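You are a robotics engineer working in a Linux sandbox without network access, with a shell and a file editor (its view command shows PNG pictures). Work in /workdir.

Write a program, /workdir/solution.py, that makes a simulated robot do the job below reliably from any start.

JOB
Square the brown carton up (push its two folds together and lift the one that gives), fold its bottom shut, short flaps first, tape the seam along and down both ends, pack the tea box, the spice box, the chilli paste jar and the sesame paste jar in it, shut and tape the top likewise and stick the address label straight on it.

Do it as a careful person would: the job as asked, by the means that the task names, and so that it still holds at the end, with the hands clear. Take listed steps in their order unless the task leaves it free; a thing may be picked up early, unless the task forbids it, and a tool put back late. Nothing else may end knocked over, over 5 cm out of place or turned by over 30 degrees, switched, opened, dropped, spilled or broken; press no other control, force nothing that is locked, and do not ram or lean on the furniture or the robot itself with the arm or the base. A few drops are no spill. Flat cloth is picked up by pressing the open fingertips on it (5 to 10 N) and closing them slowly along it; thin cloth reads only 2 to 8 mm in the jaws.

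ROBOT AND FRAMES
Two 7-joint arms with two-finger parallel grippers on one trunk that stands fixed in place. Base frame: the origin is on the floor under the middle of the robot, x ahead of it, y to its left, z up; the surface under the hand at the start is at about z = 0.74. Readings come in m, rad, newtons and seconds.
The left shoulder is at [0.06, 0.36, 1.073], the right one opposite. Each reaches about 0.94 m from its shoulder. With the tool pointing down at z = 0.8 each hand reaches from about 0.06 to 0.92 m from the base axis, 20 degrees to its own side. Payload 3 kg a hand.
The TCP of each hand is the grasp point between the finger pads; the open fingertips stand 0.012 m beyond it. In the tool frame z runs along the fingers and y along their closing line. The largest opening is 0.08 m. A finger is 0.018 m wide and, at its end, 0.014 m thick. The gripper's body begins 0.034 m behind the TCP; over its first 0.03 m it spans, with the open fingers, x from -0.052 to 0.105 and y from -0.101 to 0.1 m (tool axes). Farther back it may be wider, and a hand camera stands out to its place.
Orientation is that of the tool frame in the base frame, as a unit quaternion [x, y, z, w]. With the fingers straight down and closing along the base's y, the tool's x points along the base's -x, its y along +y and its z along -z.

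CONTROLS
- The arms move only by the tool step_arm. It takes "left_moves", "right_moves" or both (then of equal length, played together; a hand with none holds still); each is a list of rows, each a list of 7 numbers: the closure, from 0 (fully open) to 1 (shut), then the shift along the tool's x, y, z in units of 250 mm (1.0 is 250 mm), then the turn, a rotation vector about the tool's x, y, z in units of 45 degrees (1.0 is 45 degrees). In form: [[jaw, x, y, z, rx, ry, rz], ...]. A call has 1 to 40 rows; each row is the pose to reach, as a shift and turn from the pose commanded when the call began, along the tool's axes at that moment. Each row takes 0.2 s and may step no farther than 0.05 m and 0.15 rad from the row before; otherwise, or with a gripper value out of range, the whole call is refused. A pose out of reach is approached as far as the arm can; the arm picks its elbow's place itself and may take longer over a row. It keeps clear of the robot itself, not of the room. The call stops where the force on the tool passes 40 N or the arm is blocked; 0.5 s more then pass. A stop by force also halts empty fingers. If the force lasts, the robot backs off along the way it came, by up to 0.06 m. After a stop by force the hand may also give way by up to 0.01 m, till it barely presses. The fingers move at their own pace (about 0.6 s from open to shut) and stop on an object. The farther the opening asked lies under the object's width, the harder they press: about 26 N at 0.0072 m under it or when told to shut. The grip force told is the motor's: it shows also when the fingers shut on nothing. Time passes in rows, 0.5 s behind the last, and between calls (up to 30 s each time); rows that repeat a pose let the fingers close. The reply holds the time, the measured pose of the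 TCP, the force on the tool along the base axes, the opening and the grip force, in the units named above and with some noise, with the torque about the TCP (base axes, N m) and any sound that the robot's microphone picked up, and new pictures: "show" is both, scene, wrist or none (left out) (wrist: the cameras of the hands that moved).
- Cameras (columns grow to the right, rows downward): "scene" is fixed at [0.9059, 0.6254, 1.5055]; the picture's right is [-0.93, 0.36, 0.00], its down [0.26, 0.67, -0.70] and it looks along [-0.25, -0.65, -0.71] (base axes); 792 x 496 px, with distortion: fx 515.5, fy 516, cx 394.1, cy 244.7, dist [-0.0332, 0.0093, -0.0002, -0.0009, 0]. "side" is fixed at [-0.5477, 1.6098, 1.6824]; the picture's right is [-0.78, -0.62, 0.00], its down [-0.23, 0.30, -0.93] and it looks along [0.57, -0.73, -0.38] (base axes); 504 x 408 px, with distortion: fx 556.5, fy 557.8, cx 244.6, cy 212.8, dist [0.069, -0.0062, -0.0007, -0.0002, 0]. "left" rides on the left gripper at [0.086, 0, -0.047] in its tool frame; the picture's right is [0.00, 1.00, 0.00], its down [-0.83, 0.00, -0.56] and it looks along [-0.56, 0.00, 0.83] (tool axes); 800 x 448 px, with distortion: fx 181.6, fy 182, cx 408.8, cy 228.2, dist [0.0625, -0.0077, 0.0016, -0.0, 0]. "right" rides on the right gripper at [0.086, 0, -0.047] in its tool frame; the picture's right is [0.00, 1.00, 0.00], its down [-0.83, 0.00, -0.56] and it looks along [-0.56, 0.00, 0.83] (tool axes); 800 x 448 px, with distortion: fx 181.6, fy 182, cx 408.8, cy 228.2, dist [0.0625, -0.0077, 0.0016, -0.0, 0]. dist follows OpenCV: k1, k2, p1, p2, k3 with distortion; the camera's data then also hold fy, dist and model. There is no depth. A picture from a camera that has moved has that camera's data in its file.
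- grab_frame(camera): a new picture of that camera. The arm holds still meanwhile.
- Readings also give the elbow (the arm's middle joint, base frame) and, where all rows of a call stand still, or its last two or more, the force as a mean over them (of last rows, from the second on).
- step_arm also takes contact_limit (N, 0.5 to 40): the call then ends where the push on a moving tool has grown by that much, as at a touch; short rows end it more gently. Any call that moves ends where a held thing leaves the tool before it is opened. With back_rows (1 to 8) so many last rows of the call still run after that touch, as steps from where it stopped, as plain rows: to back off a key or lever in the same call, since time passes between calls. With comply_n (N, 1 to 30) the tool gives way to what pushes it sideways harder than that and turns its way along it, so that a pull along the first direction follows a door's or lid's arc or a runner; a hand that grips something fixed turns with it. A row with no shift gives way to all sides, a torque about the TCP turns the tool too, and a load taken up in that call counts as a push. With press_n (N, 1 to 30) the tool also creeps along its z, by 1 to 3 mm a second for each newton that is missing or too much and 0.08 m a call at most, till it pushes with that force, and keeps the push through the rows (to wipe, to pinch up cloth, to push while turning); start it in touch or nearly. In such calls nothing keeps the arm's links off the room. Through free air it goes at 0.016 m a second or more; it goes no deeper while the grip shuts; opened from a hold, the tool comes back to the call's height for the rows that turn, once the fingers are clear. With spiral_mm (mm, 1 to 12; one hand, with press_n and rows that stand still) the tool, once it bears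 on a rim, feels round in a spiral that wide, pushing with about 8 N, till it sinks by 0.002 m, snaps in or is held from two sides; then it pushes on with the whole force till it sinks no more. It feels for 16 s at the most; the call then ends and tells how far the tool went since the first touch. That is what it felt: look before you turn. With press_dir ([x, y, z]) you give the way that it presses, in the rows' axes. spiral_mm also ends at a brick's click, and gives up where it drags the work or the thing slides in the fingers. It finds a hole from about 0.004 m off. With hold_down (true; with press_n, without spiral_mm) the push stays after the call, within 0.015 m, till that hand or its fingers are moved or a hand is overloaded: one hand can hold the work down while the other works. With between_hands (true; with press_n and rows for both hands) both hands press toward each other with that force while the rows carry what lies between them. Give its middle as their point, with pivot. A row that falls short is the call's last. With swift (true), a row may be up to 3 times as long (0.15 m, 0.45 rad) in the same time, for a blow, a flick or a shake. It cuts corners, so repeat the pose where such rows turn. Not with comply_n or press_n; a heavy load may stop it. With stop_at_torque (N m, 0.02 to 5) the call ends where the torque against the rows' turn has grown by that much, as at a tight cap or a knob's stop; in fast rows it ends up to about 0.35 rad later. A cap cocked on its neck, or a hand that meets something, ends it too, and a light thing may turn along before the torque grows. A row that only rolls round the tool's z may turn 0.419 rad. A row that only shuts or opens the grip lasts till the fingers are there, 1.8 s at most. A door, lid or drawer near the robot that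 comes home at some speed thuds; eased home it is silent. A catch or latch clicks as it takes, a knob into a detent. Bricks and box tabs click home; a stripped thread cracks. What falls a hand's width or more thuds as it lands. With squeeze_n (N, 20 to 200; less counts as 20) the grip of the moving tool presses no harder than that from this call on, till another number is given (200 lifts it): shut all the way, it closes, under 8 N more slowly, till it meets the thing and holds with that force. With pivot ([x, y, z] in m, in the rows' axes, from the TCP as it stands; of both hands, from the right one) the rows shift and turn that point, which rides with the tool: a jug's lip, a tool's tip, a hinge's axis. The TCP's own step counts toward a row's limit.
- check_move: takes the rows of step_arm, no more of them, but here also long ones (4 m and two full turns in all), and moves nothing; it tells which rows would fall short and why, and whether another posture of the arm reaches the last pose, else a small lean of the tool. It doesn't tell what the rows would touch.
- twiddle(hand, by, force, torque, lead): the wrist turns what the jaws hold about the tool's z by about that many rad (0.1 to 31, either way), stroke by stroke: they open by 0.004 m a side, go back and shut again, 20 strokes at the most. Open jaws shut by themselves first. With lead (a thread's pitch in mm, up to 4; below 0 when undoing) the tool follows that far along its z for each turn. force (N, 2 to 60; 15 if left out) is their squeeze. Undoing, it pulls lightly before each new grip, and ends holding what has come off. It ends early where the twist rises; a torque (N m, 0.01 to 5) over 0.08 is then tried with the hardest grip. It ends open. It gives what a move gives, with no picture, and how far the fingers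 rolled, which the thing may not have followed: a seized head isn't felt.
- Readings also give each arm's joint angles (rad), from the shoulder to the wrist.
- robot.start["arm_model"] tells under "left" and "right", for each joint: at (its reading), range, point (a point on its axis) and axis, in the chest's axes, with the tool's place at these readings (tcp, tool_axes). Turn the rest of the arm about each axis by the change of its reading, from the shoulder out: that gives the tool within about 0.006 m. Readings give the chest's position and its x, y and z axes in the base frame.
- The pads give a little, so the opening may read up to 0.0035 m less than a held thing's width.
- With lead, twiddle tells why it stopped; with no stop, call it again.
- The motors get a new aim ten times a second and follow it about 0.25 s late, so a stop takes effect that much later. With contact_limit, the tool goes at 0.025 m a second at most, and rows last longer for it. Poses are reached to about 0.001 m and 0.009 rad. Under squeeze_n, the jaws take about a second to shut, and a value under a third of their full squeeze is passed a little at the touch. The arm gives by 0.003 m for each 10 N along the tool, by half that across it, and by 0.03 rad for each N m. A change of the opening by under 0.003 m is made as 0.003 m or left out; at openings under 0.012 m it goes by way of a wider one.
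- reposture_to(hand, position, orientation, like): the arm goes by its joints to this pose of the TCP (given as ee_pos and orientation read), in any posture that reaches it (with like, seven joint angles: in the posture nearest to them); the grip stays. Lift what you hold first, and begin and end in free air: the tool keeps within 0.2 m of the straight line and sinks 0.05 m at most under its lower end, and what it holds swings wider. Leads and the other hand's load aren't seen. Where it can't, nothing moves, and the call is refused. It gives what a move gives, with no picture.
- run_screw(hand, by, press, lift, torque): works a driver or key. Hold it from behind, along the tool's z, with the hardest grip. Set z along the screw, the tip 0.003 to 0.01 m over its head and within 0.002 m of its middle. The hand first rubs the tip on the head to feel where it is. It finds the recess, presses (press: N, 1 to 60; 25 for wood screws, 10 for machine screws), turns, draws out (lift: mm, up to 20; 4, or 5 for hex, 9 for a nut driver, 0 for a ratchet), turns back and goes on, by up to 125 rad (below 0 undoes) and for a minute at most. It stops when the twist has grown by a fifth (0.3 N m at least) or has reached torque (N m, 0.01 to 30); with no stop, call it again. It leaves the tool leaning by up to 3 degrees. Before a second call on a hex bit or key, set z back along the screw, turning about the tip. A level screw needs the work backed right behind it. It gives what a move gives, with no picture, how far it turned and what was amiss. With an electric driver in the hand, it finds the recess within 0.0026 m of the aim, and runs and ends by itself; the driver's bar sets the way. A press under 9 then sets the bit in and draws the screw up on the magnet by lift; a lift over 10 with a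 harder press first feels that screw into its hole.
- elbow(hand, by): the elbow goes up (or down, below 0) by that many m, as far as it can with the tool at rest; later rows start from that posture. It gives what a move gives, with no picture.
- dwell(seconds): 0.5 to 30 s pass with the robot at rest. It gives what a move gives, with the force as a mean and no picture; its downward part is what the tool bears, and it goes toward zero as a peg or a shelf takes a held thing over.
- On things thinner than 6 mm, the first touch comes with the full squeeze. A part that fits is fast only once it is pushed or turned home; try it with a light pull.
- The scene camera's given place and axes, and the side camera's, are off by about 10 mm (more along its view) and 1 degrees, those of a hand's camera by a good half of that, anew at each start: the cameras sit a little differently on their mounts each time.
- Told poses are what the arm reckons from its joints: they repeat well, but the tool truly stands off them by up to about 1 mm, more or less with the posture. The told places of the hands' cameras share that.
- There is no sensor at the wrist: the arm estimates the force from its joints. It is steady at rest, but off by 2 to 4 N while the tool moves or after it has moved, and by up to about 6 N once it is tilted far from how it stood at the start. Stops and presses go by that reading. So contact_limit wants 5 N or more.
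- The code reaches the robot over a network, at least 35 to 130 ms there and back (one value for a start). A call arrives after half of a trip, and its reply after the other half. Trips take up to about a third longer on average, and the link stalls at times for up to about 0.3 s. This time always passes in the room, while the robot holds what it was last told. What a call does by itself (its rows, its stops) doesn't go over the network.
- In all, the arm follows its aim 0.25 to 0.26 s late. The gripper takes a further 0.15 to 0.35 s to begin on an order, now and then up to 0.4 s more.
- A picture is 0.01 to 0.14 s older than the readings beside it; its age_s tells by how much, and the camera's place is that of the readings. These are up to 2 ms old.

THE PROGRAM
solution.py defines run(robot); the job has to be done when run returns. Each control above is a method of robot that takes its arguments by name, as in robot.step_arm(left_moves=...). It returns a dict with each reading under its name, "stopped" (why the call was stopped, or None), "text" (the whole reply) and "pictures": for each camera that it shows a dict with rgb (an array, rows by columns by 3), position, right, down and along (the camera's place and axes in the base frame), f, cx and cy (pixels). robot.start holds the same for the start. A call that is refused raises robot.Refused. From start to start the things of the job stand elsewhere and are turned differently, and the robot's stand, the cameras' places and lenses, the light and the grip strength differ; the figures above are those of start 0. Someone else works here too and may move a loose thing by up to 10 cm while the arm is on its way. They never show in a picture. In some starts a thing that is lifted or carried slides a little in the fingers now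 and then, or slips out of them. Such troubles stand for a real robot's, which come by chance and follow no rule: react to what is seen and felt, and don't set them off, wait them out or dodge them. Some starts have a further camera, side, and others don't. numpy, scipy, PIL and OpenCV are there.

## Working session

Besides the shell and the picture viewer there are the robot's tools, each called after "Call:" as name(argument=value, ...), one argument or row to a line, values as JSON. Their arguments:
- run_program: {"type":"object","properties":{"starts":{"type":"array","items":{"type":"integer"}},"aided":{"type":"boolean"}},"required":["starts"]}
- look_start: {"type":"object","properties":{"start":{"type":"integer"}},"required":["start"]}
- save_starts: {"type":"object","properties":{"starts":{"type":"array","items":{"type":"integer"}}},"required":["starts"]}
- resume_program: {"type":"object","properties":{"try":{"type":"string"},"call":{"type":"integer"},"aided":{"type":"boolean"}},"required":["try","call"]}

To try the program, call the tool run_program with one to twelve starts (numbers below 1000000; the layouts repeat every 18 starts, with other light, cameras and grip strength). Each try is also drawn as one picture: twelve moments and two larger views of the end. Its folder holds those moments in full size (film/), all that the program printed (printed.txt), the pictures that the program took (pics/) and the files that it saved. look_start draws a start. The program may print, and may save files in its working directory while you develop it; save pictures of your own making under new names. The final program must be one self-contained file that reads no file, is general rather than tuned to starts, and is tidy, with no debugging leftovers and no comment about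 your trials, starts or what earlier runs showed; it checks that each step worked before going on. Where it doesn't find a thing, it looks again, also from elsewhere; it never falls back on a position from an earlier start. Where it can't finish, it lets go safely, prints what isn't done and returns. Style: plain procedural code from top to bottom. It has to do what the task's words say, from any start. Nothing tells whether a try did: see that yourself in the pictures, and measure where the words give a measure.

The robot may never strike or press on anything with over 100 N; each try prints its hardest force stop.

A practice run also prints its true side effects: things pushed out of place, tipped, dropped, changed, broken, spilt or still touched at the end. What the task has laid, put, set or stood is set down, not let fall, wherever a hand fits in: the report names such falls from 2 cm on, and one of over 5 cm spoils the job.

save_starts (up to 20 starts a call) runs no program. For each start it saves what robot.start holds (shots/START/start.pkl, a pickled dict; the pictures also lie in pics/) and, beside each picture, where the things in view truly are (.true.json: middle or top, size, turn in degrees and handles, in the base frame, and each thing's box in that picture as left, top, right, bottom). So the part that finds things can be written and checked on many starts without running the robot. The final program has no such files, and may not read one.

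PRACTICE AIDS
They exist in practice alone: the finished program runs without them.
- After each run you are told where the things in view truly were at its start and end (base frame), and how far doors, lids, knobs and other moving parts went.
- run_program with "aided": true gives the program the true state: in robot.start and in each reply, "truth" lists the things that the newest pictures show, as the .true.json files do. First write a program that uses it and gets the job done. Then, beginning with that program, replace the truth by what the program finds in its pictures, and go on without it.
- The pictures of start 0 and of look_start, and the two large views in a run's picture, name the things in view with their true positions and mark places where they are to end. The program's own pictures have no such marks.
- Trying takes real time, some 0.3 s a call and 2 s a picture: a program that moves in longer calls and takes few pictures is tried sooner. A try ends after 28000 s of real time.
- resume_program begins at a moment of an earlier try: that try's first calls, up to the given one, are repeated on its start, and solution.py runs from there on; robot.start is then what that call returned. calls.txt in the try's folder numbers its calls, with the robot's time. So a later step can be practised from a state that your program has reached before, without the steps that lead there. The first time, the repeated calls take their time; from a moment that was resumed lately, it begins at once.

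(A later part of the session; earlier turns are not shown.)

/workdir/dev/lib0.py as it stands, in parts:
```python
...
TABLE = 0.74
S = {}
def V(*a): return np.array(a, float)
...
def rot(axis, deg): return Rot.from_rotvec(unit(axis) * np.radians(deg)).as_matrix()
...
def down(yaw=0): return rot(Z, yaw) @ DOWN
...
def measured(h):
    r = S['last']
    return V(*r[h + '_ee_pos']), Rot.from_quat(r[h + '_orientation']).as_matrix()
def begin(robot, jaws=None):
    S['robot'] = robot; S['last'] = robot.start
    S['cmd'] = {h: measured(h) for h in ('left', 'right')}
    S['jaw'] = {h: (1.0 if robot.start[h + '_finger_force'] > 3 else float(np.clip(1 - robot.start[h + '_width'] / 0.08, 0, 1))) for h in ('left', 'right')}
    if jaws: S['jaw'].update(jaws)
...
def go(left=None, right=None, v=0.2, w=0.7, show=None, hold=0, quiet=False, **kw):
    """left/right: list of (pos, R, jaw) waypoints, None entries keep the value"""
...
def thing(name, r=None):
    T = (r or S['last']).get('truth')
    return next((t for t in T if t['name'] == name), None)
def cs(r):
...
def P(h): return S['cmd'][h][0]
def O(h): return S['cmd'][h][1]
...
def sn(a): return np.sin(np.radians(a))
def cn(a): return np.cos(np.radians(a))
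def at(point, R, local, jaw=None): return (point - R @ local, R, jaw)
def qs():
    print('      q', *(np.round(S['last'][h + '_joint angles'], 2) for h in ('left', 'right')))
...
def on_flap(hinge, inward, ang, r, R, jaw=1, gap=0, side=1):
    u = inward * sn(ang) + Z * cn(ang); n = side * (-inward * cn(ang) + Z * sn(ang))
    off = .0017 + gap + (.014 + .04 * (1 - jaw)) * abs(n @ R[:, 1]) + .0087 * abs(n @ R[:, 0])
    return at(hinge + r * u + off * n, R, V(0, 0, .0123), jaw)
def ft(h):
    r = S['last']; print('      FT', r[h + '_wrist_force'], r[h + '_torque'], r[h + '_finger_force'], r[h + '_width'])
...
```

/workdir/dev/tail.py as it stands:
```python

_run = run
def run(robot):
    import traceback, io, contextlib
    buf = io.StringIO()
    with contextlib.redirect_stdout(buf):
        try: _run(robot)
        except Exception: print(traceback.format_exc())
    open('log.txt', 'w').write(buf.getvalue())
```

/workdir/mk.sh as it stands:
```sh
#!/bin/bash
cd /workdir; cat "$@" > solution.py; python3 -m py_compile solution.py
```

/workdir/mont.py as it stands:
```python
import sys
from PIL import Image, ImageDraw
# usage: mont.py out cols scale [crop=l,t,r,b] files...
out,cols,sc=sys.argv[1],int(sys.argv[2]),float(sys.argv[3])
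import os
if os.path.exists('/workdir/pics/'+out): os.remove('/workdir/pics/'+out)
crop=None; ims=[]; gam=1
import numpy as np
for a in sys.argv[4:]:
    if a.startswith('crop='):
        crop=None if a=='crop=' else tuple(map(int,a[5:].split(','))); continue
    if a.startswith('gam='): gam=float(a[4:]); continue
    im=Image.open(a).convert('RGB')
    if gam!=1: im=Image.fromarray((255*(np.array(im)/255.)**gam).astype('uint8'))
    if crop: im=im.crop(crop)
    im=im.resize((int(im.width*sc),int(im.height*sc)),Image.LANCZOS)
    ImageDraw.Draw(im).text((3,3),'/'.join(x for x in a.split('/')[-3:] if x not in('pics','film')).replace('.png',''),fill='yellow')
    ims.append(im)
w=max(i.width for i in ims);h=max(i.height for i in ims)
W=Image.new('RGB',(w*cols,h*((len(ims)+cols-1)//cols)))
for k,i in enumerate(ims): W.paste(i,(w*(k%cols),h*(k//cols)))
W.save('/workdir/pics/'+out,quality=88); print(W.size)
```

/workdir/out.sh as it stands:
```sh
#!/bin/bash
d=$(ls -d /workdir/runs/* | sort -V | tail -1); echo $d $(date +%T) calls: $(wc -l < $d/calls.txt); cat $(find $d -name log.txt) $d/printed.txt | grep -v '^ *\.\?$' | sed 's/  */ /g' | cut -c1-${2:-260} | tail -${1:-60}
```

View /workdir/pics/a.jpg

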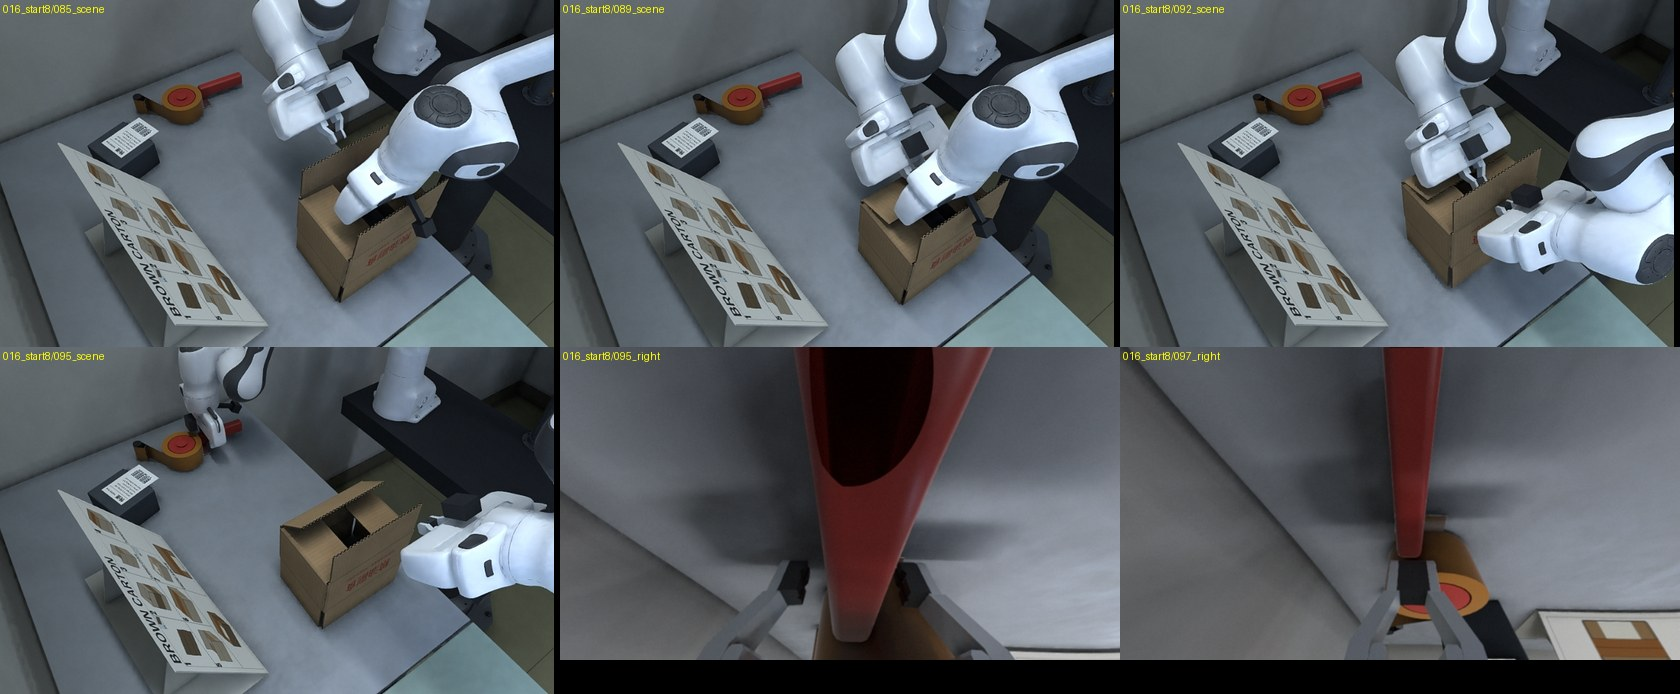

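```bash
cd /workdir && cat >> dev/lib0.py <<'EOF'
def gn(r):
    t = thing('red tape gun', r)
    if t: print('      gun', t['centre'], t['yaw'], t['tilt'], t['foot_top_z'], t.get('handles'), end='')
    ft('right')
    for t in r['truth']:
        if not t['name'].startswith(('brown carton', 'tea', 'spice', 'chilli', 'sesame', 'address', 'carton leaf', 'red tape', 'label feeder')): print('     ', {k: v for k, v in t.items() if k != 'box'})
    return r
EOF
cat > dev/e4.py <<'EOF'
def run(robot):
    begin(robot)
    g = P('right')
    for dz in (.003, .008, .015, .025, .04, .06, .09):
        r = gn(go(right=(g + V(0, 0, dz),), v=.02, show='both', hold=3, quiet=True))
        if r['stopped']: print(r['stopped']); break
EOF
./mk.sh dev/lib0.py dev/e4.py dev/tail.py
```

```text
(no output)
```

Call:
resume_program(
  try="016_start8",
  call=65,
  aided=true,
)

```text
start 8: the program ran to its end; ended at 195 s after 7 calls; force stops 0; side effects: order gun is still touched; picture: runs/017_start8/film.png
truly, at the start (base frame, m): brown carton middle [0.624, -0.103, 0.742], turned -83.0 degrees; tea box middle [0.631, 0.087, 0.777], turned 116.0 degrees; brown carton inside top [0.579, -0.108, 0.818], turned -83.0 degrees; spice box middle [0.519, 0.193, 0.775], turned 60.0 degrees; chilli paste jar middle [0.805, 0.118, 0.777], turned 128.0 degrees; sesame paste jar middle [0.616, 0.181, 0.773], turned 35.0 degrees; address label middle [0.892, -0.435, 0.815], turned -74.0 degrees; brown carton back bottom flap middle [0.553, -0.262, 0.751], turned to 0.0 degrees (shut 90.0, open 0.0); brown carton back wall middle [0.641, -0.252, 0.751], turned to 178.0 degrees (shut 90.0, open 0.0); brown carton front bottom flap middle [0.535, -0.113,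 0.742], turned to 0.0 degrees (shut 90.0, open 0.0); brown carton back top flap middle [0.729, -0.241, 0.751], turned to 0.0 degrees (shut 90.0, open 0.0); brown carton left bottom flap middle [0.536, -0.083, 0.748], turned to 0.0 degrees (shut 90.0, open 0.0); brown carton left wall middle [0.62, -0.073, 0.748], turned to 2.0 degrees (shut 90.0, open 0.0); red tape gun middle [0.678, -0.526, 0.769], turned -5.0 degrees; brown carton front top flap middle [0.712, -0.093, 0.742], turned to 0.0 degrees (shut 90.0, open 0.0); brown carton left top flap middle [0.705, -0.063, 0.748], turned to 0.0 degrees (shut 90.0, open 0.0)
truly, at the end (base frame, m): brown carton middle [0.609, -0.057, 0.866], turned 0.0 degrees; tea box middle [0.602, 0.552, 0.777], turned 179.0 degrees; brown carton inside top [0.608, 0.02, 0.911], turned 0.0 degrees; chilli paste jar middle [0.802, 0.598, 0.777], turned 133.0 degrees; sesame paste jar middle [0.7, 0.549, 0.773], turned 35.0 degrees; address label middle [0.892, -0.435, 0.815], turned -74.0 degrees; red tape gun middle [0.678, -0.525, 0.859], turned -5.0 degrees; brown carton back bottom flap middle [0.614, 0.095, 0.955], turned to 1.8 degrees (shut 90.0, open 0.0); brown carton back wall middle [0.614, 0.097, 0.866], turned to 92.5 degrees (shut 90.0, open 0.0); brown carton left bottom flap middle [0.543, 0.018, 0.914], turned to 88.7 degrees (shut 90.0, open 0.0); brown carton right bottom flap middle [0.68, 0.022, 0.917], turned to 84.9 degrees (shut 90.0, open 0.0); brown carton front bottom flap middle [0.609, -0.028, 0.942], turned to 49.4 degrees (shut 90.0, open 0.0); brown carton left wall middle [0.505, 0.019, 0.866], turned to 87.5 degrees (shut 90.0, open 0.0); brown carton right wall middle [0.718, 0.02, 0.866], turned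 to 87.5 degrees (shut 90.0, open 0.0); brown carton back top flap middle [0.614, 0.097, 0.778], turned to -0.9 degrees (shut 90.0, open 0.0); label feeder middle [0.917, -0.428, 0.777], turned -74.0 degrees
truly, parts that move: brown carton back bottom flap turns from 90 (shut) to 0 (open) degrees: 0 at the start, -0.1 to 6 on the way, 1.8 at the end; brown carton back wall turns from 90 (shut) to 0 (open) degrees: 178 at the start, 92.5 to 178 on the way, 92.5 at the end; brown carton front bottom flap turns from 90 (shut) to 0 (open) degrees: 0 at the start, -0.1 to 90.3 on the way, 49.4 at the end; brown carton back top flap turns from 90 (shut) to 0 (open) degrees: 0 at the start, -1 to 4.9 on the way, -0.9 at the end; brown carton left bottom flap turns from 90 (shut) to 0 (open) degrees: 0 at the start, 0 to 93 on the way, 88.7 at the end; brown carton left wall turns from 90 (shut) to 0 (open) degrees: 2 at the start, 2 to 87.5 on the way, 87.5 at the end; brown carton front top flap turns from 90 (shut) to 0 (open) degrees: 0 at the start, 0 to 12.6 on the way, 1.4 at the end; brown carton left top flap turns from 90 (shut) to 0 (open) degrees: 0 at the start, 0 to 0 on the way, 0 at the end
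```

```bash
cd /workdir && ./out.sh; d=runs/017_start8/pics; python3 mont.py a.jpg 3 1 crop=200,0,620,448 $(ls $d/*right.png | head -6)
```

```text
/workdir/runs/017_start8 06:26:36 calls: 72
 gun [0.678, -0.525, 0.77] -5.0 0 [0.74, 0.8] [[0.583, -0.535, 0.771]] FT [-1.2, -0.4, -4.9] [-0.09, 0.28, -0.02] 33.8 0.022
 gun [0.678, -0.525, 0.777] -5.0 0 [0.747, 0.806] [[0.583, -0.535, 0.777]] FT [-0.2, 0.3, -5.2] [-0.12, 0.35, -0.03] 34.0 0.022
 gun [0.678, -0.525, 0.784] -5.0 0 [0.755, 0.814] [[0.583, -0.534, 0.784]] FT [-0.8, 1.0, -6.5] [-0.15, 0.37, -0.19] 33.9 0.022
 gun [0.678, -0.525, 0.794] -5.0 0 [0.765, 0.824] [[0.583, -0.535, 0.794]] FT [-1.0, -1.3, -6.2] [-0.01, 0.11, -0.13] 33.8 0.022
 gun [0.678, -0.525, 0.809] -5.0 0 [0.78, 0.838] [[0.584, -0.535, 0.809]] FT [-1.5, -1.5, -5.9] [0.18, 0.16, -0.04] 33.9 0.022
 gun [0.678, -0.525, 0.829] -5.0 0 [0.8, 0.858] [[0.583, -0.534, 0.829]] FT [-0.7, -1.6, -3.6] [0.05, 0.29, -0.01] 33.8 0.022
 gun [0.678, -0.525, 0.859] -5.0 0 [0.83, 0.888] [[0.583, -0.535, 0.859]] FT [-0.8, -0.6, -4.7] [-0.03, 0.28, -0.01] 33.8 0.022
(1260, 896)
```

View /workdir/pics/a.jpg

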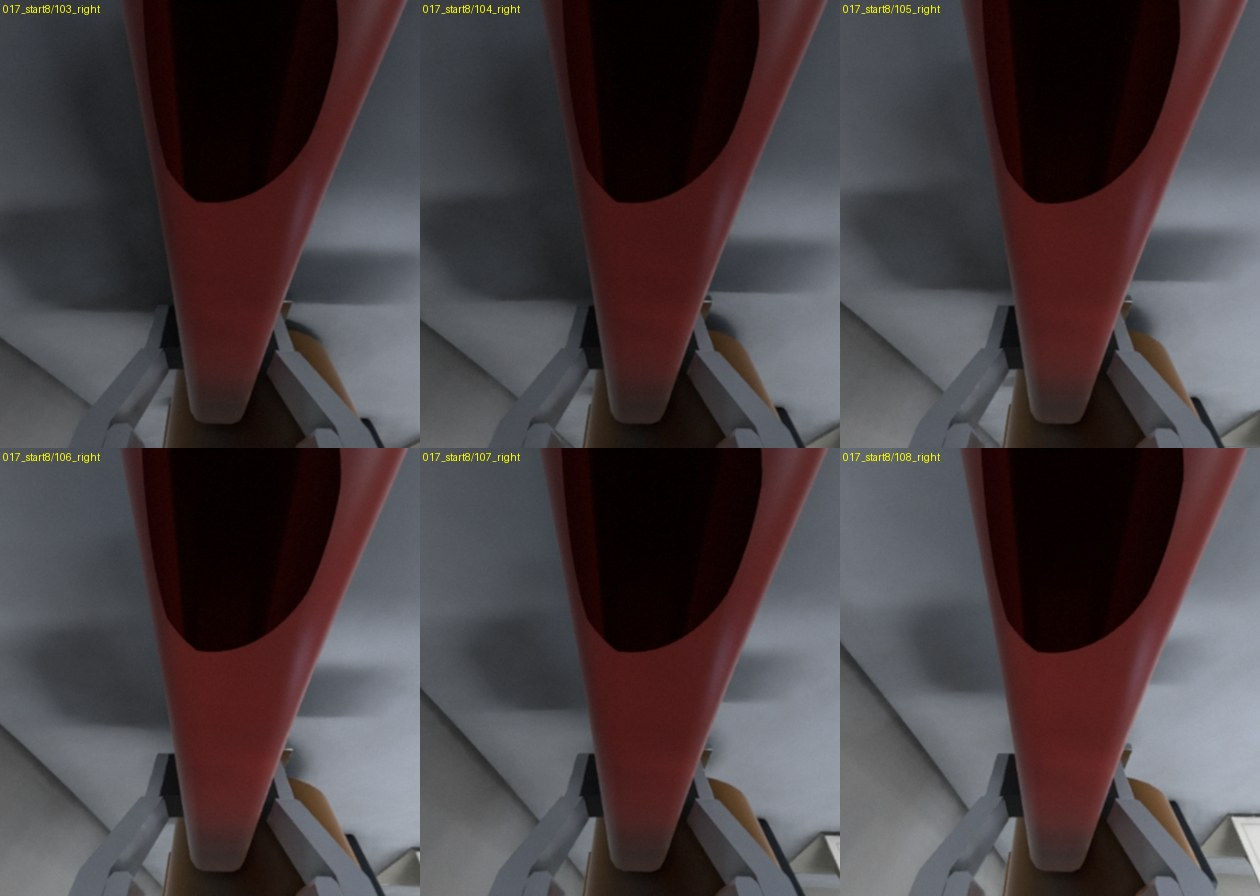

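```bash
cd /workdir && cat > dev/e4.py <<'EOF'
def run(robot):
    begin(robot)
    c = V(.607, .083, TABLE + .126)
    T = V(0, 0, .0123)
    RL = O('left')
    lg = lambda s, a, r, gap=0, t=55, dx=0, jaw=1: on_flap(c + V(dx, s * .0765, .051), -s * Y, a, r, rot(X, -s * t) @ down(-90 * s), gap=gap, jaw=jaw)
    rr = lambda a: np.interp(a, [0, 45, 90], [.069, .055, .05])
    go(left=[(P('left') - RL[:, 2] * .11,), lg(1, 0, .13, .02), lg(1, 0, .069, .02)])
    cs(go(right=[lg(-1, 90, .05, jaw=0)] * 4 + [lg(-1, 90, .05, -.004, jaw=0)], v=.02, hold=3, show='scene'))
    cs(go(right=[lg(-1, 90, .05, -.008, jaw=0)], v=.02, hold=3, show='scene'))
    for A in ([0, 5, 10], [15, 20, 30], [40, 50, 60, 70, 80, 90]):
        r = cs(go(left=[lg(1, a, rr(a)) for a in A], v=.05, show='scene', hold=2))
        if r['stopped']: return
    cs(go(left=[lg(1, a, .05, .005) for a in (70, 50, 30)] + [lg(1, 0, .15)], right=[lg(-1, a, .05, .005) for a in (70, 50, 30)] + [lg(-1, 0, .15)], v=.1, show='scene'))
    G = rot(Z, -5); g = V(.678, -.526, .769) + G @ V(-.05, -.017, 0)
    go(right=[(g + V(0, 0, .2), down(-5), 0), (g + V(0, 0, .05), None, .3)], quiet=True)
    for k in range(3):
        go(right=[(None, None, .3)] * 4 + [(g,)], v=.06, quiet=True)
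        go(right=(g, None, 1), hold=5, quiet=True)
        if not go(right=(g + V(0, 0, .15),), v=.1)['stopped']: break
    gn(go(right=[(V(.6, -.4, 1.1),), (V(.72, -.2, 1.17), rot(Y, 100) @ rot(X, 90) @ down(0))], show='both')); qs()
EOF
./mk.sh dev/lib0.py dev/e4.py dev/tail.py
```

```text
(no output)
```

Call:
resume_program(
  try="016_start8",
  call=58,
  aided=true,
)

```text
start 8: the program ran to its end; ended at 195 s after 12 calls; force stops 0; side effects: order gun is still touched; picture: runs/018_start8/film.png
truly, at the start (base frame, m): brown carton middle [0.624, -0.103, 0.742], turned -83.0 degrees; tea box middle [0.631, 0.087, 0.777], turned 116.0 degrees; brown carton inside top [0.579, -0.108, 0.818], turned -83.0 degrees; spice box middle [0.519, 0.193, 0.775], turned 60.0 degrees; chilli paste jar middle [0.805, 0.118, 0.777], turned 128.0 degrees; sesame paste jar middle [0.616, 0.181, 0.773], turned 35.0 degrees; address label middle [0.892, -0.435, 0.815], turned -74.0 degrees; brown carton back bottom flap middle [0.553, -0.262, 0.751], turned to 0.0 degrees (shut 90.0, open 0.0); brown carton back wall middle [0.641, -0.252, 0.751], turned to 178.0 degrees (shut 90.0, open 0.0); brown carton front bottom flap middle [0.535, -0.113, 0.742], turned to 0.0 degrees (shut 90.0, open 0.0); brown carton back top flap middle [0.729, -0.241, 0.751], turned to 0.0 degrees (shut 90.0, open 0.0); brown carton left bottom flap middle [0.536, -0.083, 0.748], turned to 0.0 degrees (shut 90.0, open 0.0); brown carton left wall middle [0.62, -0.073, 0.748], turned to 2.0 degrees (shut 90.0, open 0.0); red tape gun middle [0.678, -0.526, 0.769], turned -5.0 degrees; brown carton front top flap middle [0.712, -0.093, 0.742], turned to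 0.0 degrees (shut 90.0, open 0.0); brown carton left top flap middle [0.705, -0.063, 0.748], turned to 0.0 degrees (shut 90.0, open 0.0)
truly, at the end (base frame, m): brown carton middle [0.631, -0.022, 0.866], turned 4.0 degrees; tea box middle [0.602, 0.552, 0.777], turned 179.0 degrees; chilli paste jar middle [0.802, 0.598, 0.777], turned 133.0 degrees; sesame paste jar middle [0.7, 0.549, 0.773], turned 35.0 degrees; address label middle [0.892, -0.435, 0.815], turned -74.0 degrees; red tape gun middle [0.729, -0.191, 1.11], turned 119.0 degrees; brown carton back bottom flap middle [0.628, 0.107, 0.946], turned to 39.6 degrees (shut 90.0, open 0.0); brown carton left bottom flap middle [0.56, 0.048, 0.914], turned to 88.7 degrees (shut 90.0, open 0.0); brown carton back wall middle [0.626, 0.132, 0.866], turned to 92.4 degrees (shut 90.0, open 0.0); brown carton front bottom flap middle [0.629, 0.008, 0.94], turned to 52.9 degrees (shut 90.0, open 0.0); brown carton right bottom flap middle [0.697, 0.061, 0.914], turned to 88.4 degrees (shut 90.0, open 0.0); brown carton left wall middle [0.522, 0.047, 0.866], turned to 87.6 degrees (shut 90.0, open 0.0); brown carton right wall middle [0.735, 0.063, 0.866], turned to 87.6 degrees (shut 90.0, open 0.0); brown carton back top flap middle [0.626, 0.133, 0.778], turned to -1.2 degrees (shut 90.0, open 0.0); brown carton left top flap middle [0.522, 0.047, 0.781], turned to 0.0 degrees (shut 90.0, open 0.0); brown carton right top flap middle [0.735, 0.063, 0.781], turned to 0.6 degrees (shut 90.0, open 0.0)
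truly, parts that move: brown carton back bottom flap turns from 90 (shut) to 0 (open) degrees: 0 at the start, -0.1 to 80.5 on the way, 39.6 at the end; brown carton back wall turns from 90 (shut) to 0 (open) degrees: 178 at the start, 92.4 to 178 on the way, 92.4 at the end; brown carton front bottom flap turns from 90 (shut) to 0 (open) degrees: 0 at the start, -0.1 to 90.4 on the way, 52.9 at the end; brown carton back top flap turns from 90 (shut) to 0 (open) degrees: 0 at the start, -8.1 to 4.9 on the way, -1.2 at the end; brown carton left bottom flap turns from 90 (shut) to 0 (open) degrees: 0 at the start, 0 to 93 on the way, 88.7 at the end; brown carton left wall turns from 90 (shut) to 0 (open) degrees: 2 at the start, 2 to 87.6 on the way, 87.6 at the end; brown carton front top flap turns from 90 (shut) to 0 (open) degrees: 0 at the start, 0 to 18.8 on the way, 7.7 at the end; brown carton left top flap turns from 90 (shut) to 0 (open) degrees: 0 at the start, 0 to 0 on the way, 0 at the end
```

```bash
cd /workdir && ./out.sh; d=runs/018_start8/pics; python3 mont.py a.jpg 2 1 $(ls $d/*scene.png | tail -2) $(ls $d/*right.png | tail -1) $(ls $d/*left.png | tail -1)
```

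```text
/workdir/runs/018_start8 06:28:08 calls: 70
[1] l: [607 197 992] e[ 0 0 -1] a1 F[2 1 0] w26 
[2] r: [607 47 933] e[0 0 4] a1 F[-1 -1 22] w80 
 C[0.608, 0.011, 0.866] y1.0 t90 I[0.607, 0.088, 0.911] bbf=1 fbf=90 lbf=90 rbf=90 ltf=0 ftf=1 rtf=1 lw=87 rw=87 bw=93
[3] r: [608 47 932] e[1 0 8] a1 F[ 0 -1 30] w80 
 C[0.608, 0.011, 0.866] y1.0 t90 I[0.607, 0.088, 0.911] bbf=1 fbf=90 lbf=90 rbf=90 ltf=0 ftf=1 rtf=1 lw=87 rw=87 bw=93
[4] l: [606 164 989] e[-1 1 -1] a1 F[2 2 0] w0 
 C[0.608, -0.003, 0.865] y1.0 t90 I[0.607, 0.074, 0.91] bbf=3 fbf=90 lbf=90 rbf=90 ltf=0 rtf=1 ftf=11 lw=87 rw=87 bw=93
[5] l: [607 144 976] e[ 0 2 -1] a1 F[3 4 1] w0 
 C[0.608, -0.015, 0.862] y1.0 t89 I[0.607, 0.061, 0.909] bbf=10 fbf=90 lbf=90 rbf=90 btf=-8 ltf=0 ftf=19 lw=87 rw=87 bw=93
[6] l: [608 120 936] e[1 0 3] a1 F[2 0 9] w0 
 C[0.608, -0.015, 0.862] y1.0 t89 I[0.607, 0.061, 0.909] bbf=80 fbf=90 lbf=90 rbf=90 btf=-5 ltf=0 ftf=19 lw=87 rw=87 bw=93
[7] l: [ 607 177 1073] e[ 0 1 -1] a1 F[ 2 -1 -2] w0 r: [ 607 -11 1066] e[ 0 0 -8] a0 F[-2 1 -4] w0 
 C[0.631, -0.022, 0.866] y4.0 t90 I[0.625, 0.054, 0.911] bbf=40 fbf=53 rbf=88 lbf=89 btf=-1 ltf=0 ftf=8 lw=88 rw=88 bw=92
[11] r: [ 626 -540 913] e[-1 -1 -6] a1 F[-1 0 -4] w22 
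[12] r: [ 721 -201 1163] e[ 1 -1 -7] a0 F[-2 1 -8] w22 
 gun [0.729, -0.191, 1.11] 119.0 107 [0.947, 1.274] [[0.727, -0.219, 1.201]] FT [-1.7, 0.6, -8.1] [0.18, -0.04, -0.24] 33.6 0.022
 q [-1.05 0.21 1.19 2.12 0.94 1.04 -2. ] [-0.39 0.47 0.39 1.64 1.4 1.52 1.24]
(1600, 992)ls: cannot access 'runs/018_start8/pics/*left.png': No such file or directory
```

View /workdir/pics/a.jpg

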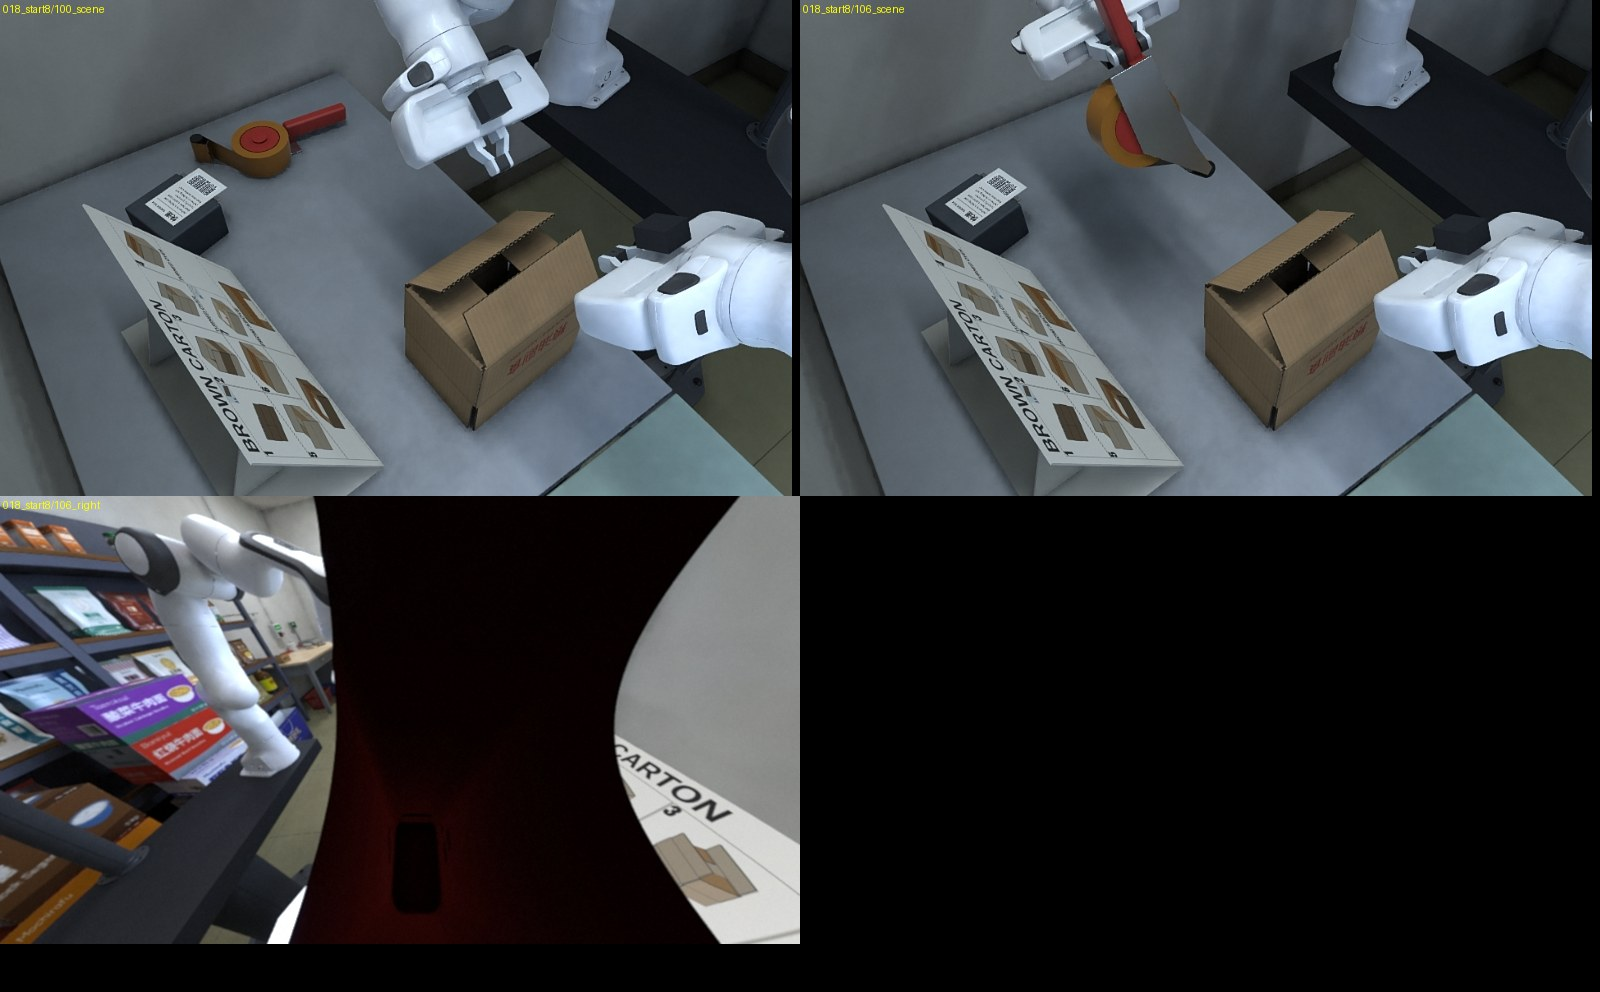

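```bash
cd /workdir && cat > dev/tp.py <<'EOF'
c = V(.6285, .055, .9187); F = rot(Z, 4); T = V(0, 0, .0123)
def setup(robot):
    begin(robot)
    p, R = measured('right'); Rv = R @ rot(Y, 17)
    S['loc'] = V(-.1915, -.034, 0)
    t = thing('red tape gun')
    if t: print('roller', Rv.T @ (V(*t['centre']) - p) + V(-.1415, -.051, 0))
def rl(x, z, th):
    Rv = F @ rot(Y, th) @ rot(X, 90) @ down(0)
    return (c + F @ V(x, 0, z) - Rv @ S['loc'], Rv @ rot(Y, -17), 1)
def st(r):
    t = thing('red tape gun'); p, R = measured('right'); Rv = R @ rot(Y, 17)
    if t: print('      in hand', np.round(1000 * Rv.T @ (V(*t['centre']) - p)), np.round(1000 * Rv.T @ (V(*t['handles'][0]) - p)), 'FL', r['left_wrist_force'], r['right_torque'])
    for t in r['truth']:
        if not t['name'].startswith(('brown carton', 'tea', 'spice', 'chilli', 'sesame', 'address', 'carton leaf', 'red tape', 'label feeder')): print('     ', {k: v for k, v in t.items() if k != 'box'})
    return cs(r)
EOF
cat > dev/e4.py <<'EOF'
def run(robot):
    setup(robot)
    RL = F @ rot(Y, -25) @ down(0); hp = c + F @ V(-.05, 0, .003)
    go(left=[(P('left') + V(0, .03, .05),), at(hp + V(0, 0, .1), RL, T, .25)], right=(P('right') + V(.03, 0, 0),), v=.1)
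    st(go(left=at(hp - Z * .003, RL, T, .25), v=.05, hold=3, show='both'))
    go(right=[rl(.15, .04, 100), rl(.135, -.045, 100)], v=.08); qs()
    st(go(right=rl(.122, -.045, 100), v=.02, hold=3, show='scene'))
    st(go(right=rl(.116, -.045, 100), v=.02, hold=3, show='scene'))
    st(go(right=rl(.116, -.02, 100), v=.03, hold=3, show='scene'))
    st(go(right=rl(.116, 0, 100), v=.03, hold=3, show='scene'))
    st(go(right=[rl(.108 + .01 * cn(a), .01 * sn(a), 100) for a in (30, 60, 90)], v=.03, hold=3, show='scene'))
    st(go(right=rl(.06, .009, 100), left=(None,), v=.03, hold=3, show='both'))
EOF
./mk.sh dev/lib0.py dev/tp.py dev/e4.py dev/tail.py
```

```text
(no output)
```

Call:
resume_program(
  try="018_start8",
  call=70,
  aided=true,
)

```text
start 8: the program ran to its end; ended at 221 s after 9 calls; force stops 0; side effects: order back bottom is still touched; order front bottom is still touched; order gun is still touched; picture: runs/019_start8/film.png
truly, at the start (base frame, m): brown carton middle [0.624, -0.103, 0.742], turned -83.0 degrees; tea box middle [0.631, 0.087, 0.777], turned 116.0 degrees; brown carton inside top [0.579, -0.108, 0.818], turned -83.0 degrees; spice box middle [0.519, 0.193, 0.775], turned 60.0 degrees; chilli paste jar middle [0.805, 0.118, 0.777], turned 128.0 degrees; sesame paste jar middle [0.616, 0.181, 0.773], turned 35.0 degrees; address label middle [0.892, -0.435, 0.815], turned -74.0 degrees; brown carton back bottom flap middle [0.553, -0.262, 0.751], turned to 0.0 degrees (shut 90.0, open 0.0); brown carton back wall middle [0.641, -0.252, 0.751], turned to 178.0 degrees (shut 90.0, open 0.0); brown carton front bottom flap middle [0.535, -0.113, 0.742], turned to 0.0 degrees (shut 90.0, open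 0.0); brown carton back top flap middle [0.729, -0.241, 0.751], turned to 0.0 degrees (shut 90.0, open 0.0); brown carton left bottom flap middle [0.536, -0.083, 0.748], turned to 0.0 degrees (shut 90.0, open 0.0); brown carton left wall middle [0.62, -0.073, 0.748], turned to 2.0 degrees (shut 90.0, open 0.0); red tape gun middle [0.678, -0.526, 0.769], turned -5.0 degrees; brown carton front top flap middle [0.712, -0.093, 0.742], turned to 0.0 degrees (shut 90.0, open 0.0); brown carton left top flap middle [0.705, -0.063, 0.748], turned to 0.0 degrees (shut 90.0, open 0.0)
truly, at the end (base frame, m): brown carton middle [0.631, -0.024, 0.867], turned 5.0 degrees; tea box middle [0.602, 0.552, 0.777], turned 179.0 degrees; brown carton inside top [0.623, 0.052, 0.911], turned 5.0 degrees; spice box middle [0.503, 0.599, 0.775], turned 0.0 degrees; chilli paste jar middle [0.802, 0.598, 0.777], turned 133.0 degrees; sesame paste jar middle [0.7, 0.549, 0.773], turned 35.0 degrees; address label middle [0.892, -0.435, 0.815], turned -74.0 degrees; brown carton left bottom flap middle [0.558, 0.045, 0.913], turned to 89.7 degrees (shut 90.0, open 0.0); brown carton front bottom flap middle [0.627, 0.014, 0.917], turned to 90.0 degrees (shut 90.0, open 0.0); brown carton back bottom flap middle [0.626, 0.091, 0.918], turned to 90.0 degrees (shut 90.0, open 0.0); red tape gun middle [0.781, 0.059, 1.061], turned -6.0 degrees; brown carton left wall middle [0.52, 0.043, 0.866], turned to 87.5 degrees (shut 90.0, open 0.0); brown carton back wall middle [0.623, 0.13, 0.867], turned to 92.5 degrees (shut 90.0, open 0.0); brown carton right bottom flap middle [0.695, 0.06, 0.914], turned to 89.7 degrees (shut 90.0, open 0.0); brown carton left top flap middle [0.521, 0.044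, 0.781], turned to 0.0 degrees (shut 90.0, open 0.0); brown carton right wall middle [0.733, 0.063, 0.868], turned to 87.5 degrees (shut 90.0, open 0.0)
truly, parts that move: brown carton back bottom flap turns from 90 (shut) to 0 (open) degrees: 0 at the start, 0 to 90 on the way, 90 at the end; brown carton back wall turns from 90 (shut) to 0 (open) degrees: 178 at the start, 92.4 to 178 on the way, 92.5 at the end; brown carton front bottom flap turns from 90 (shut) to 0 (open) degrees: 0 at the start, 0 to 90.4 on the way, 90 at the end; brown carton back top flap turns from 90 (shut) to 0 (open) degrees: 0 at the start, -8.1 to 2.1 on the way, 0.9 at the end; brown carton left bottom flap turns from 90 (shut) to 0 (open) degrees: 0 at the start, 0 to 93 on the way, 89.7 at the end; brown carton left wall turns from 90 (shut) to 0 (open) degrees: 2 at the start, 2 to 87.6 on the way, 87.5 at the end; brown carton front top flap turns from 90 (shut) to 0 (open) degrees: 0 at the start, 0 to 7.7 on the way, 7.7 at the end; brown carton left top flap turns from 90 (shut) to 0 (open) degrees: 0 at the start, 0 to 0 on the way, 0 at the end
```

```bash
cd /workdir && ./out.sh; d=runs/019_start8/pics; python3 mont.py a.jpg 3 1.7 crop=300,120,620,440 $(ls $d/*scene.png | tail -6)
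```

```text
/workdir/runs/019_start8 06:30:28 calls: 79
roller [-0.1932 -0.0336 -0.0056]
[1] l: [ 572 52 1033] e[-1 1 0] a0 F[ 2 -1 2] w60 r: [ 750 -200 1163] e[ 0 1 -1] a0 F[-2 1 -9] w22 
[2] l: [573 52 935] e[0 1 5] a0 F[ 3 -2 14] w59 
 in hand [-51. 17. -5.] [42. 0. -6.] FL [2.6, -2.1, 13.5] [0.29, 0.03, -0.25]
 C[0.632, -0.024, 0.866] y5.0 t90 I[0.625, 0.053, 0.911] lbf=90 fbf=90 bbf=90 rbf=90 ltf=0 btf=1 lw=88 rw=88 bw=92
[3] r: [ 822 6 1145] e[ -8 -63 89] a4 F[-3 0 -6] w22 
 !! ['right hand out of reach, approached as far as the arm can: row 14 (row 14: the arm is stretched; short by 0.005 m and 0.0 rad)']
 q [-1.21 -1.08 1.74 2.17 1.28 0.73 -0.08] [0.13 1.22 0.46 0.38 0.9 1.37 1.8 ]
[4] r: [ 817 37 1100] e[ 1 -31 43] a2 F[-2 1 -7] w22 
 !! ['right hand out of reach, approached as far as the arm can: row 15 (row 15: the arm is stretched; short by 0.004 m and 0.0 rad)']
 in hand [-51. 18. -5.] [42. -0. -6.] FL [1.6, -1.8, 12.5] [0.21, -0.04, -0.19]
 C[0.632, -0.024, 0.866] y5.0 t90 I[0.625, 0.053, 0.911] lbf=90 fbf=90 bbf=90 rbf=90 ltf=0 btf=1 lw=88 rw=88 bw=92
[5] r: [ 811 60 1066] e[ 1 -8 10] a1 F[ 1 2 -6] w22 
 !! ['right hand out of reach, approached as far as the arm can: row 12 (row 12: the arm is stretched; short by 0.004 m and 0.0 rad)']
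 in hand [-51. 18. -5.] [42. -0. -5.] FL [1.5, -1.4, 11.7] [0.01, -0.55, -0.15]
 C[0.632, -0.024, 0.866] y5.0 t90 I[0.625, 0.053, 0.911] lbf=90 fbf=90 bbf=90 rbf=90 ltf=0 btf=1 lw=88 rw=88 bw=92
[6] r: [ 810 64 1076] e[-1 -4 -5] a1 F[ 2 1 -6] w22 
 !! ['right hand out of reach, approached as far as the arm can: row 3 (row 3: the arm is stretched; short by 0.007 m and 0.017 rad)', 'heard: rip']
 in hand [-51. 17. -5.] [43. 0. -5.] FL [0.5, -0.8, 11.8] [0.2, -0.83, -0.48]
 C[0.632, -0.023, 0.866] y5.0 t90 I[0.625, 0.053, 0.911] lbf=90 fbf=90 bbf=90 rbf=90 ltf=0 btf=1 lw=88 rw=88 bw=92
[7] r: [ 809 65 1080] e[ -2 -3 -21] a1 F[ 1 2 -7] w22 
 !! ['right hand out of reach, approached as far as the arm can: row 2 (row 2: the arm is stretched; short by 0.006 m and 0.0 rad)']
 in hand [-51. 18. -4.] [42. 0. -5.] FL [0.0, -1.1, 12.1] [0.24, -0.87, -0.37]
 C[0.631, -0.023, 0.866] y5.0 t90 I[0.624, 0.053, 0.911] lbf=90 fbf=90 bbf=90 rbf=90 ltf=0 btf=1 lw=88 rw=88 bw=92
[8] r: [ 808 65 1084] e[ 5 -2 -27] a1 F[ 2 0 -6] w22 
 !! ['right hand out of reach, approached as far as the arm can: row 2 (row 2: the arm is stretched; short by 0.006 m and 0.0 rad)']
 in hand [-51. 19. -5.] [42. -1. -5.] FL [-0.3, -1.3, 12.2] [0.08, -1.02, -0.44]
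 C[0.631, -0.023, 0.866] y5.0 t90 I[0.624, 0.053, 0.911] lbf=90 fbf=90 bbf=90 rbf=90 ltf=0 btf=1 lw=88 rw=88 bw=92
[9] l: [571 52 935] e[-2 1 5] a0 F[-3 -2 13] w59 r: [ 756 64 1113] e[1 0 3] a1 F[ 6 1 -7] w28 
 !! ['heard: rip']
 in hand [-48. 32. -6.] [ 38. -10. -5.] FL [-3.1, -1.9, 13.3] [0.51, -1.3, -0.14]
 C[0.631, -0.024, 0.867] y5.0 t90 I[0.623, 0.052, 0.911] lbf=90 fbf=90 bbf=90 rbf=90 ltf=0 lw=88 rw=88 bw=92
(1632, 1088)
```

View /workdir/pics/a.jpg

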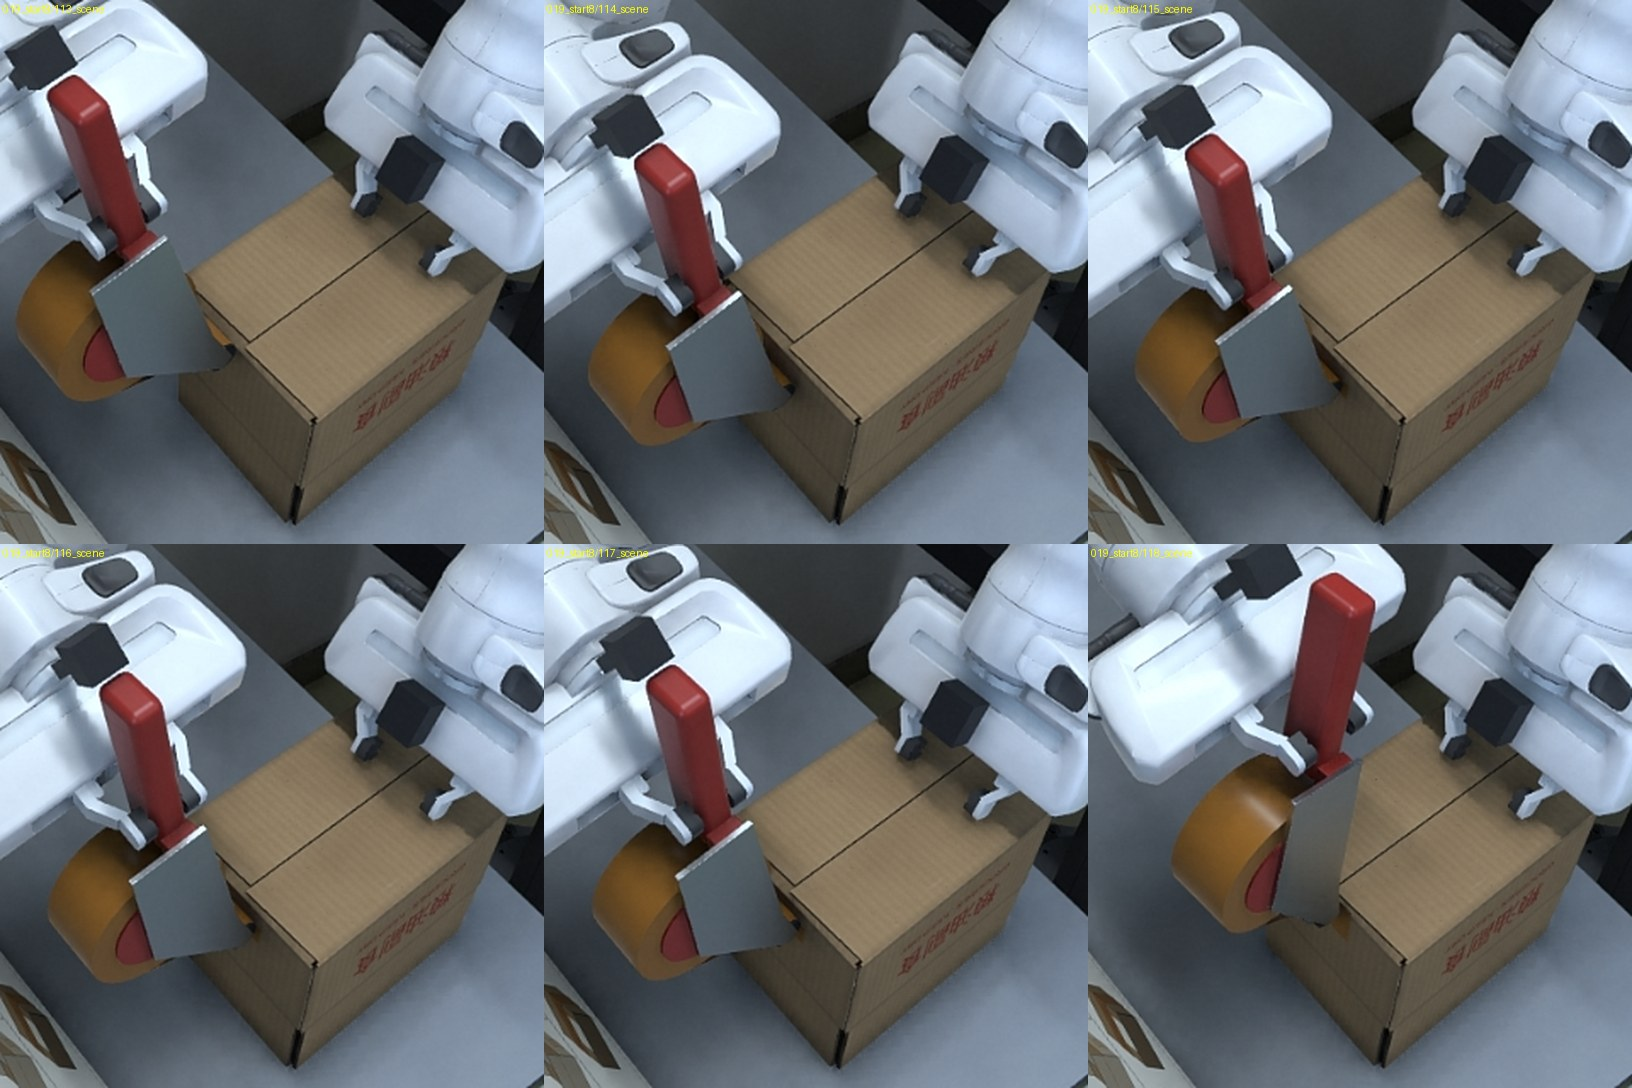

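```bash
cd /workdir && sed -i 's/V(-.1915, -.034, 0)/V(-.1925, -.0335, -.002)/' dev/tp.py && cat > dev/e4.py <<'EOF'
def run(robot):
    setup(robot)
    st(go(right=[rl(.118, -.04, 95), rl(.117, -.04, 89)], v=.03, w=.2, hold=3, show='scene'))
    st(go(right=rl(.117, 0, 88), v=.03, hold=3, show='scene'))
    st(go(right=[rl(.107 + .010 * cn(a), .010 * sn(a), 88 - a / 9) for a in (30, 60, 90)], v=.03, hold=3, show='scene'))
    st(go(right=rl(.06, .009, 85), left=(None,), v=.03, hold=3, show='both'))
    st(go(right=rl(.01, .009, 98), left=(None,), v=.03, hold=3, show='both'))
    RL = F @ rot(X, -35) @ down(-90); hp = c + F @ V(0, .055, 0)
    st(go(left=[(P('left') + V(0, 0, .06),), (P('left') + V(0, .15, .06),), at(hp + V(0, .05, .06), RL, T, 0)], show='both'))
    st(go(left=[at(hp + V(0, 0, .03), RL, T, 0), at(hp + Z * .001, RL, T, 0)], v=.05, hold=3, show='both'))
    st(go(right=rl(-.107, .009, 70), left=(None,), v=.04, hold=3, show='both'))
    st(go(right=[rl(-.107 - .010 * sn(a), .010 * cn(a), 70 - a * .55) for a in (15, 30, 45, 60, 75, 90)], left=(None,), v=.08, hold=3, show='both'))
    st(go(right=rl(-.117, -.045, 20), left=(None,), v=.03, hold=3, show='both')); qs()
    for th in (40, 52, 62):
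        st(go(right=rl(-.118, -.045, th), left=(None,), v=.08, hold=3, show='both'))
EOF
./mk.sh dev/lib0.py dev/tp.py dev/e4.py dev/tail.py
```

```text
(no output)
```

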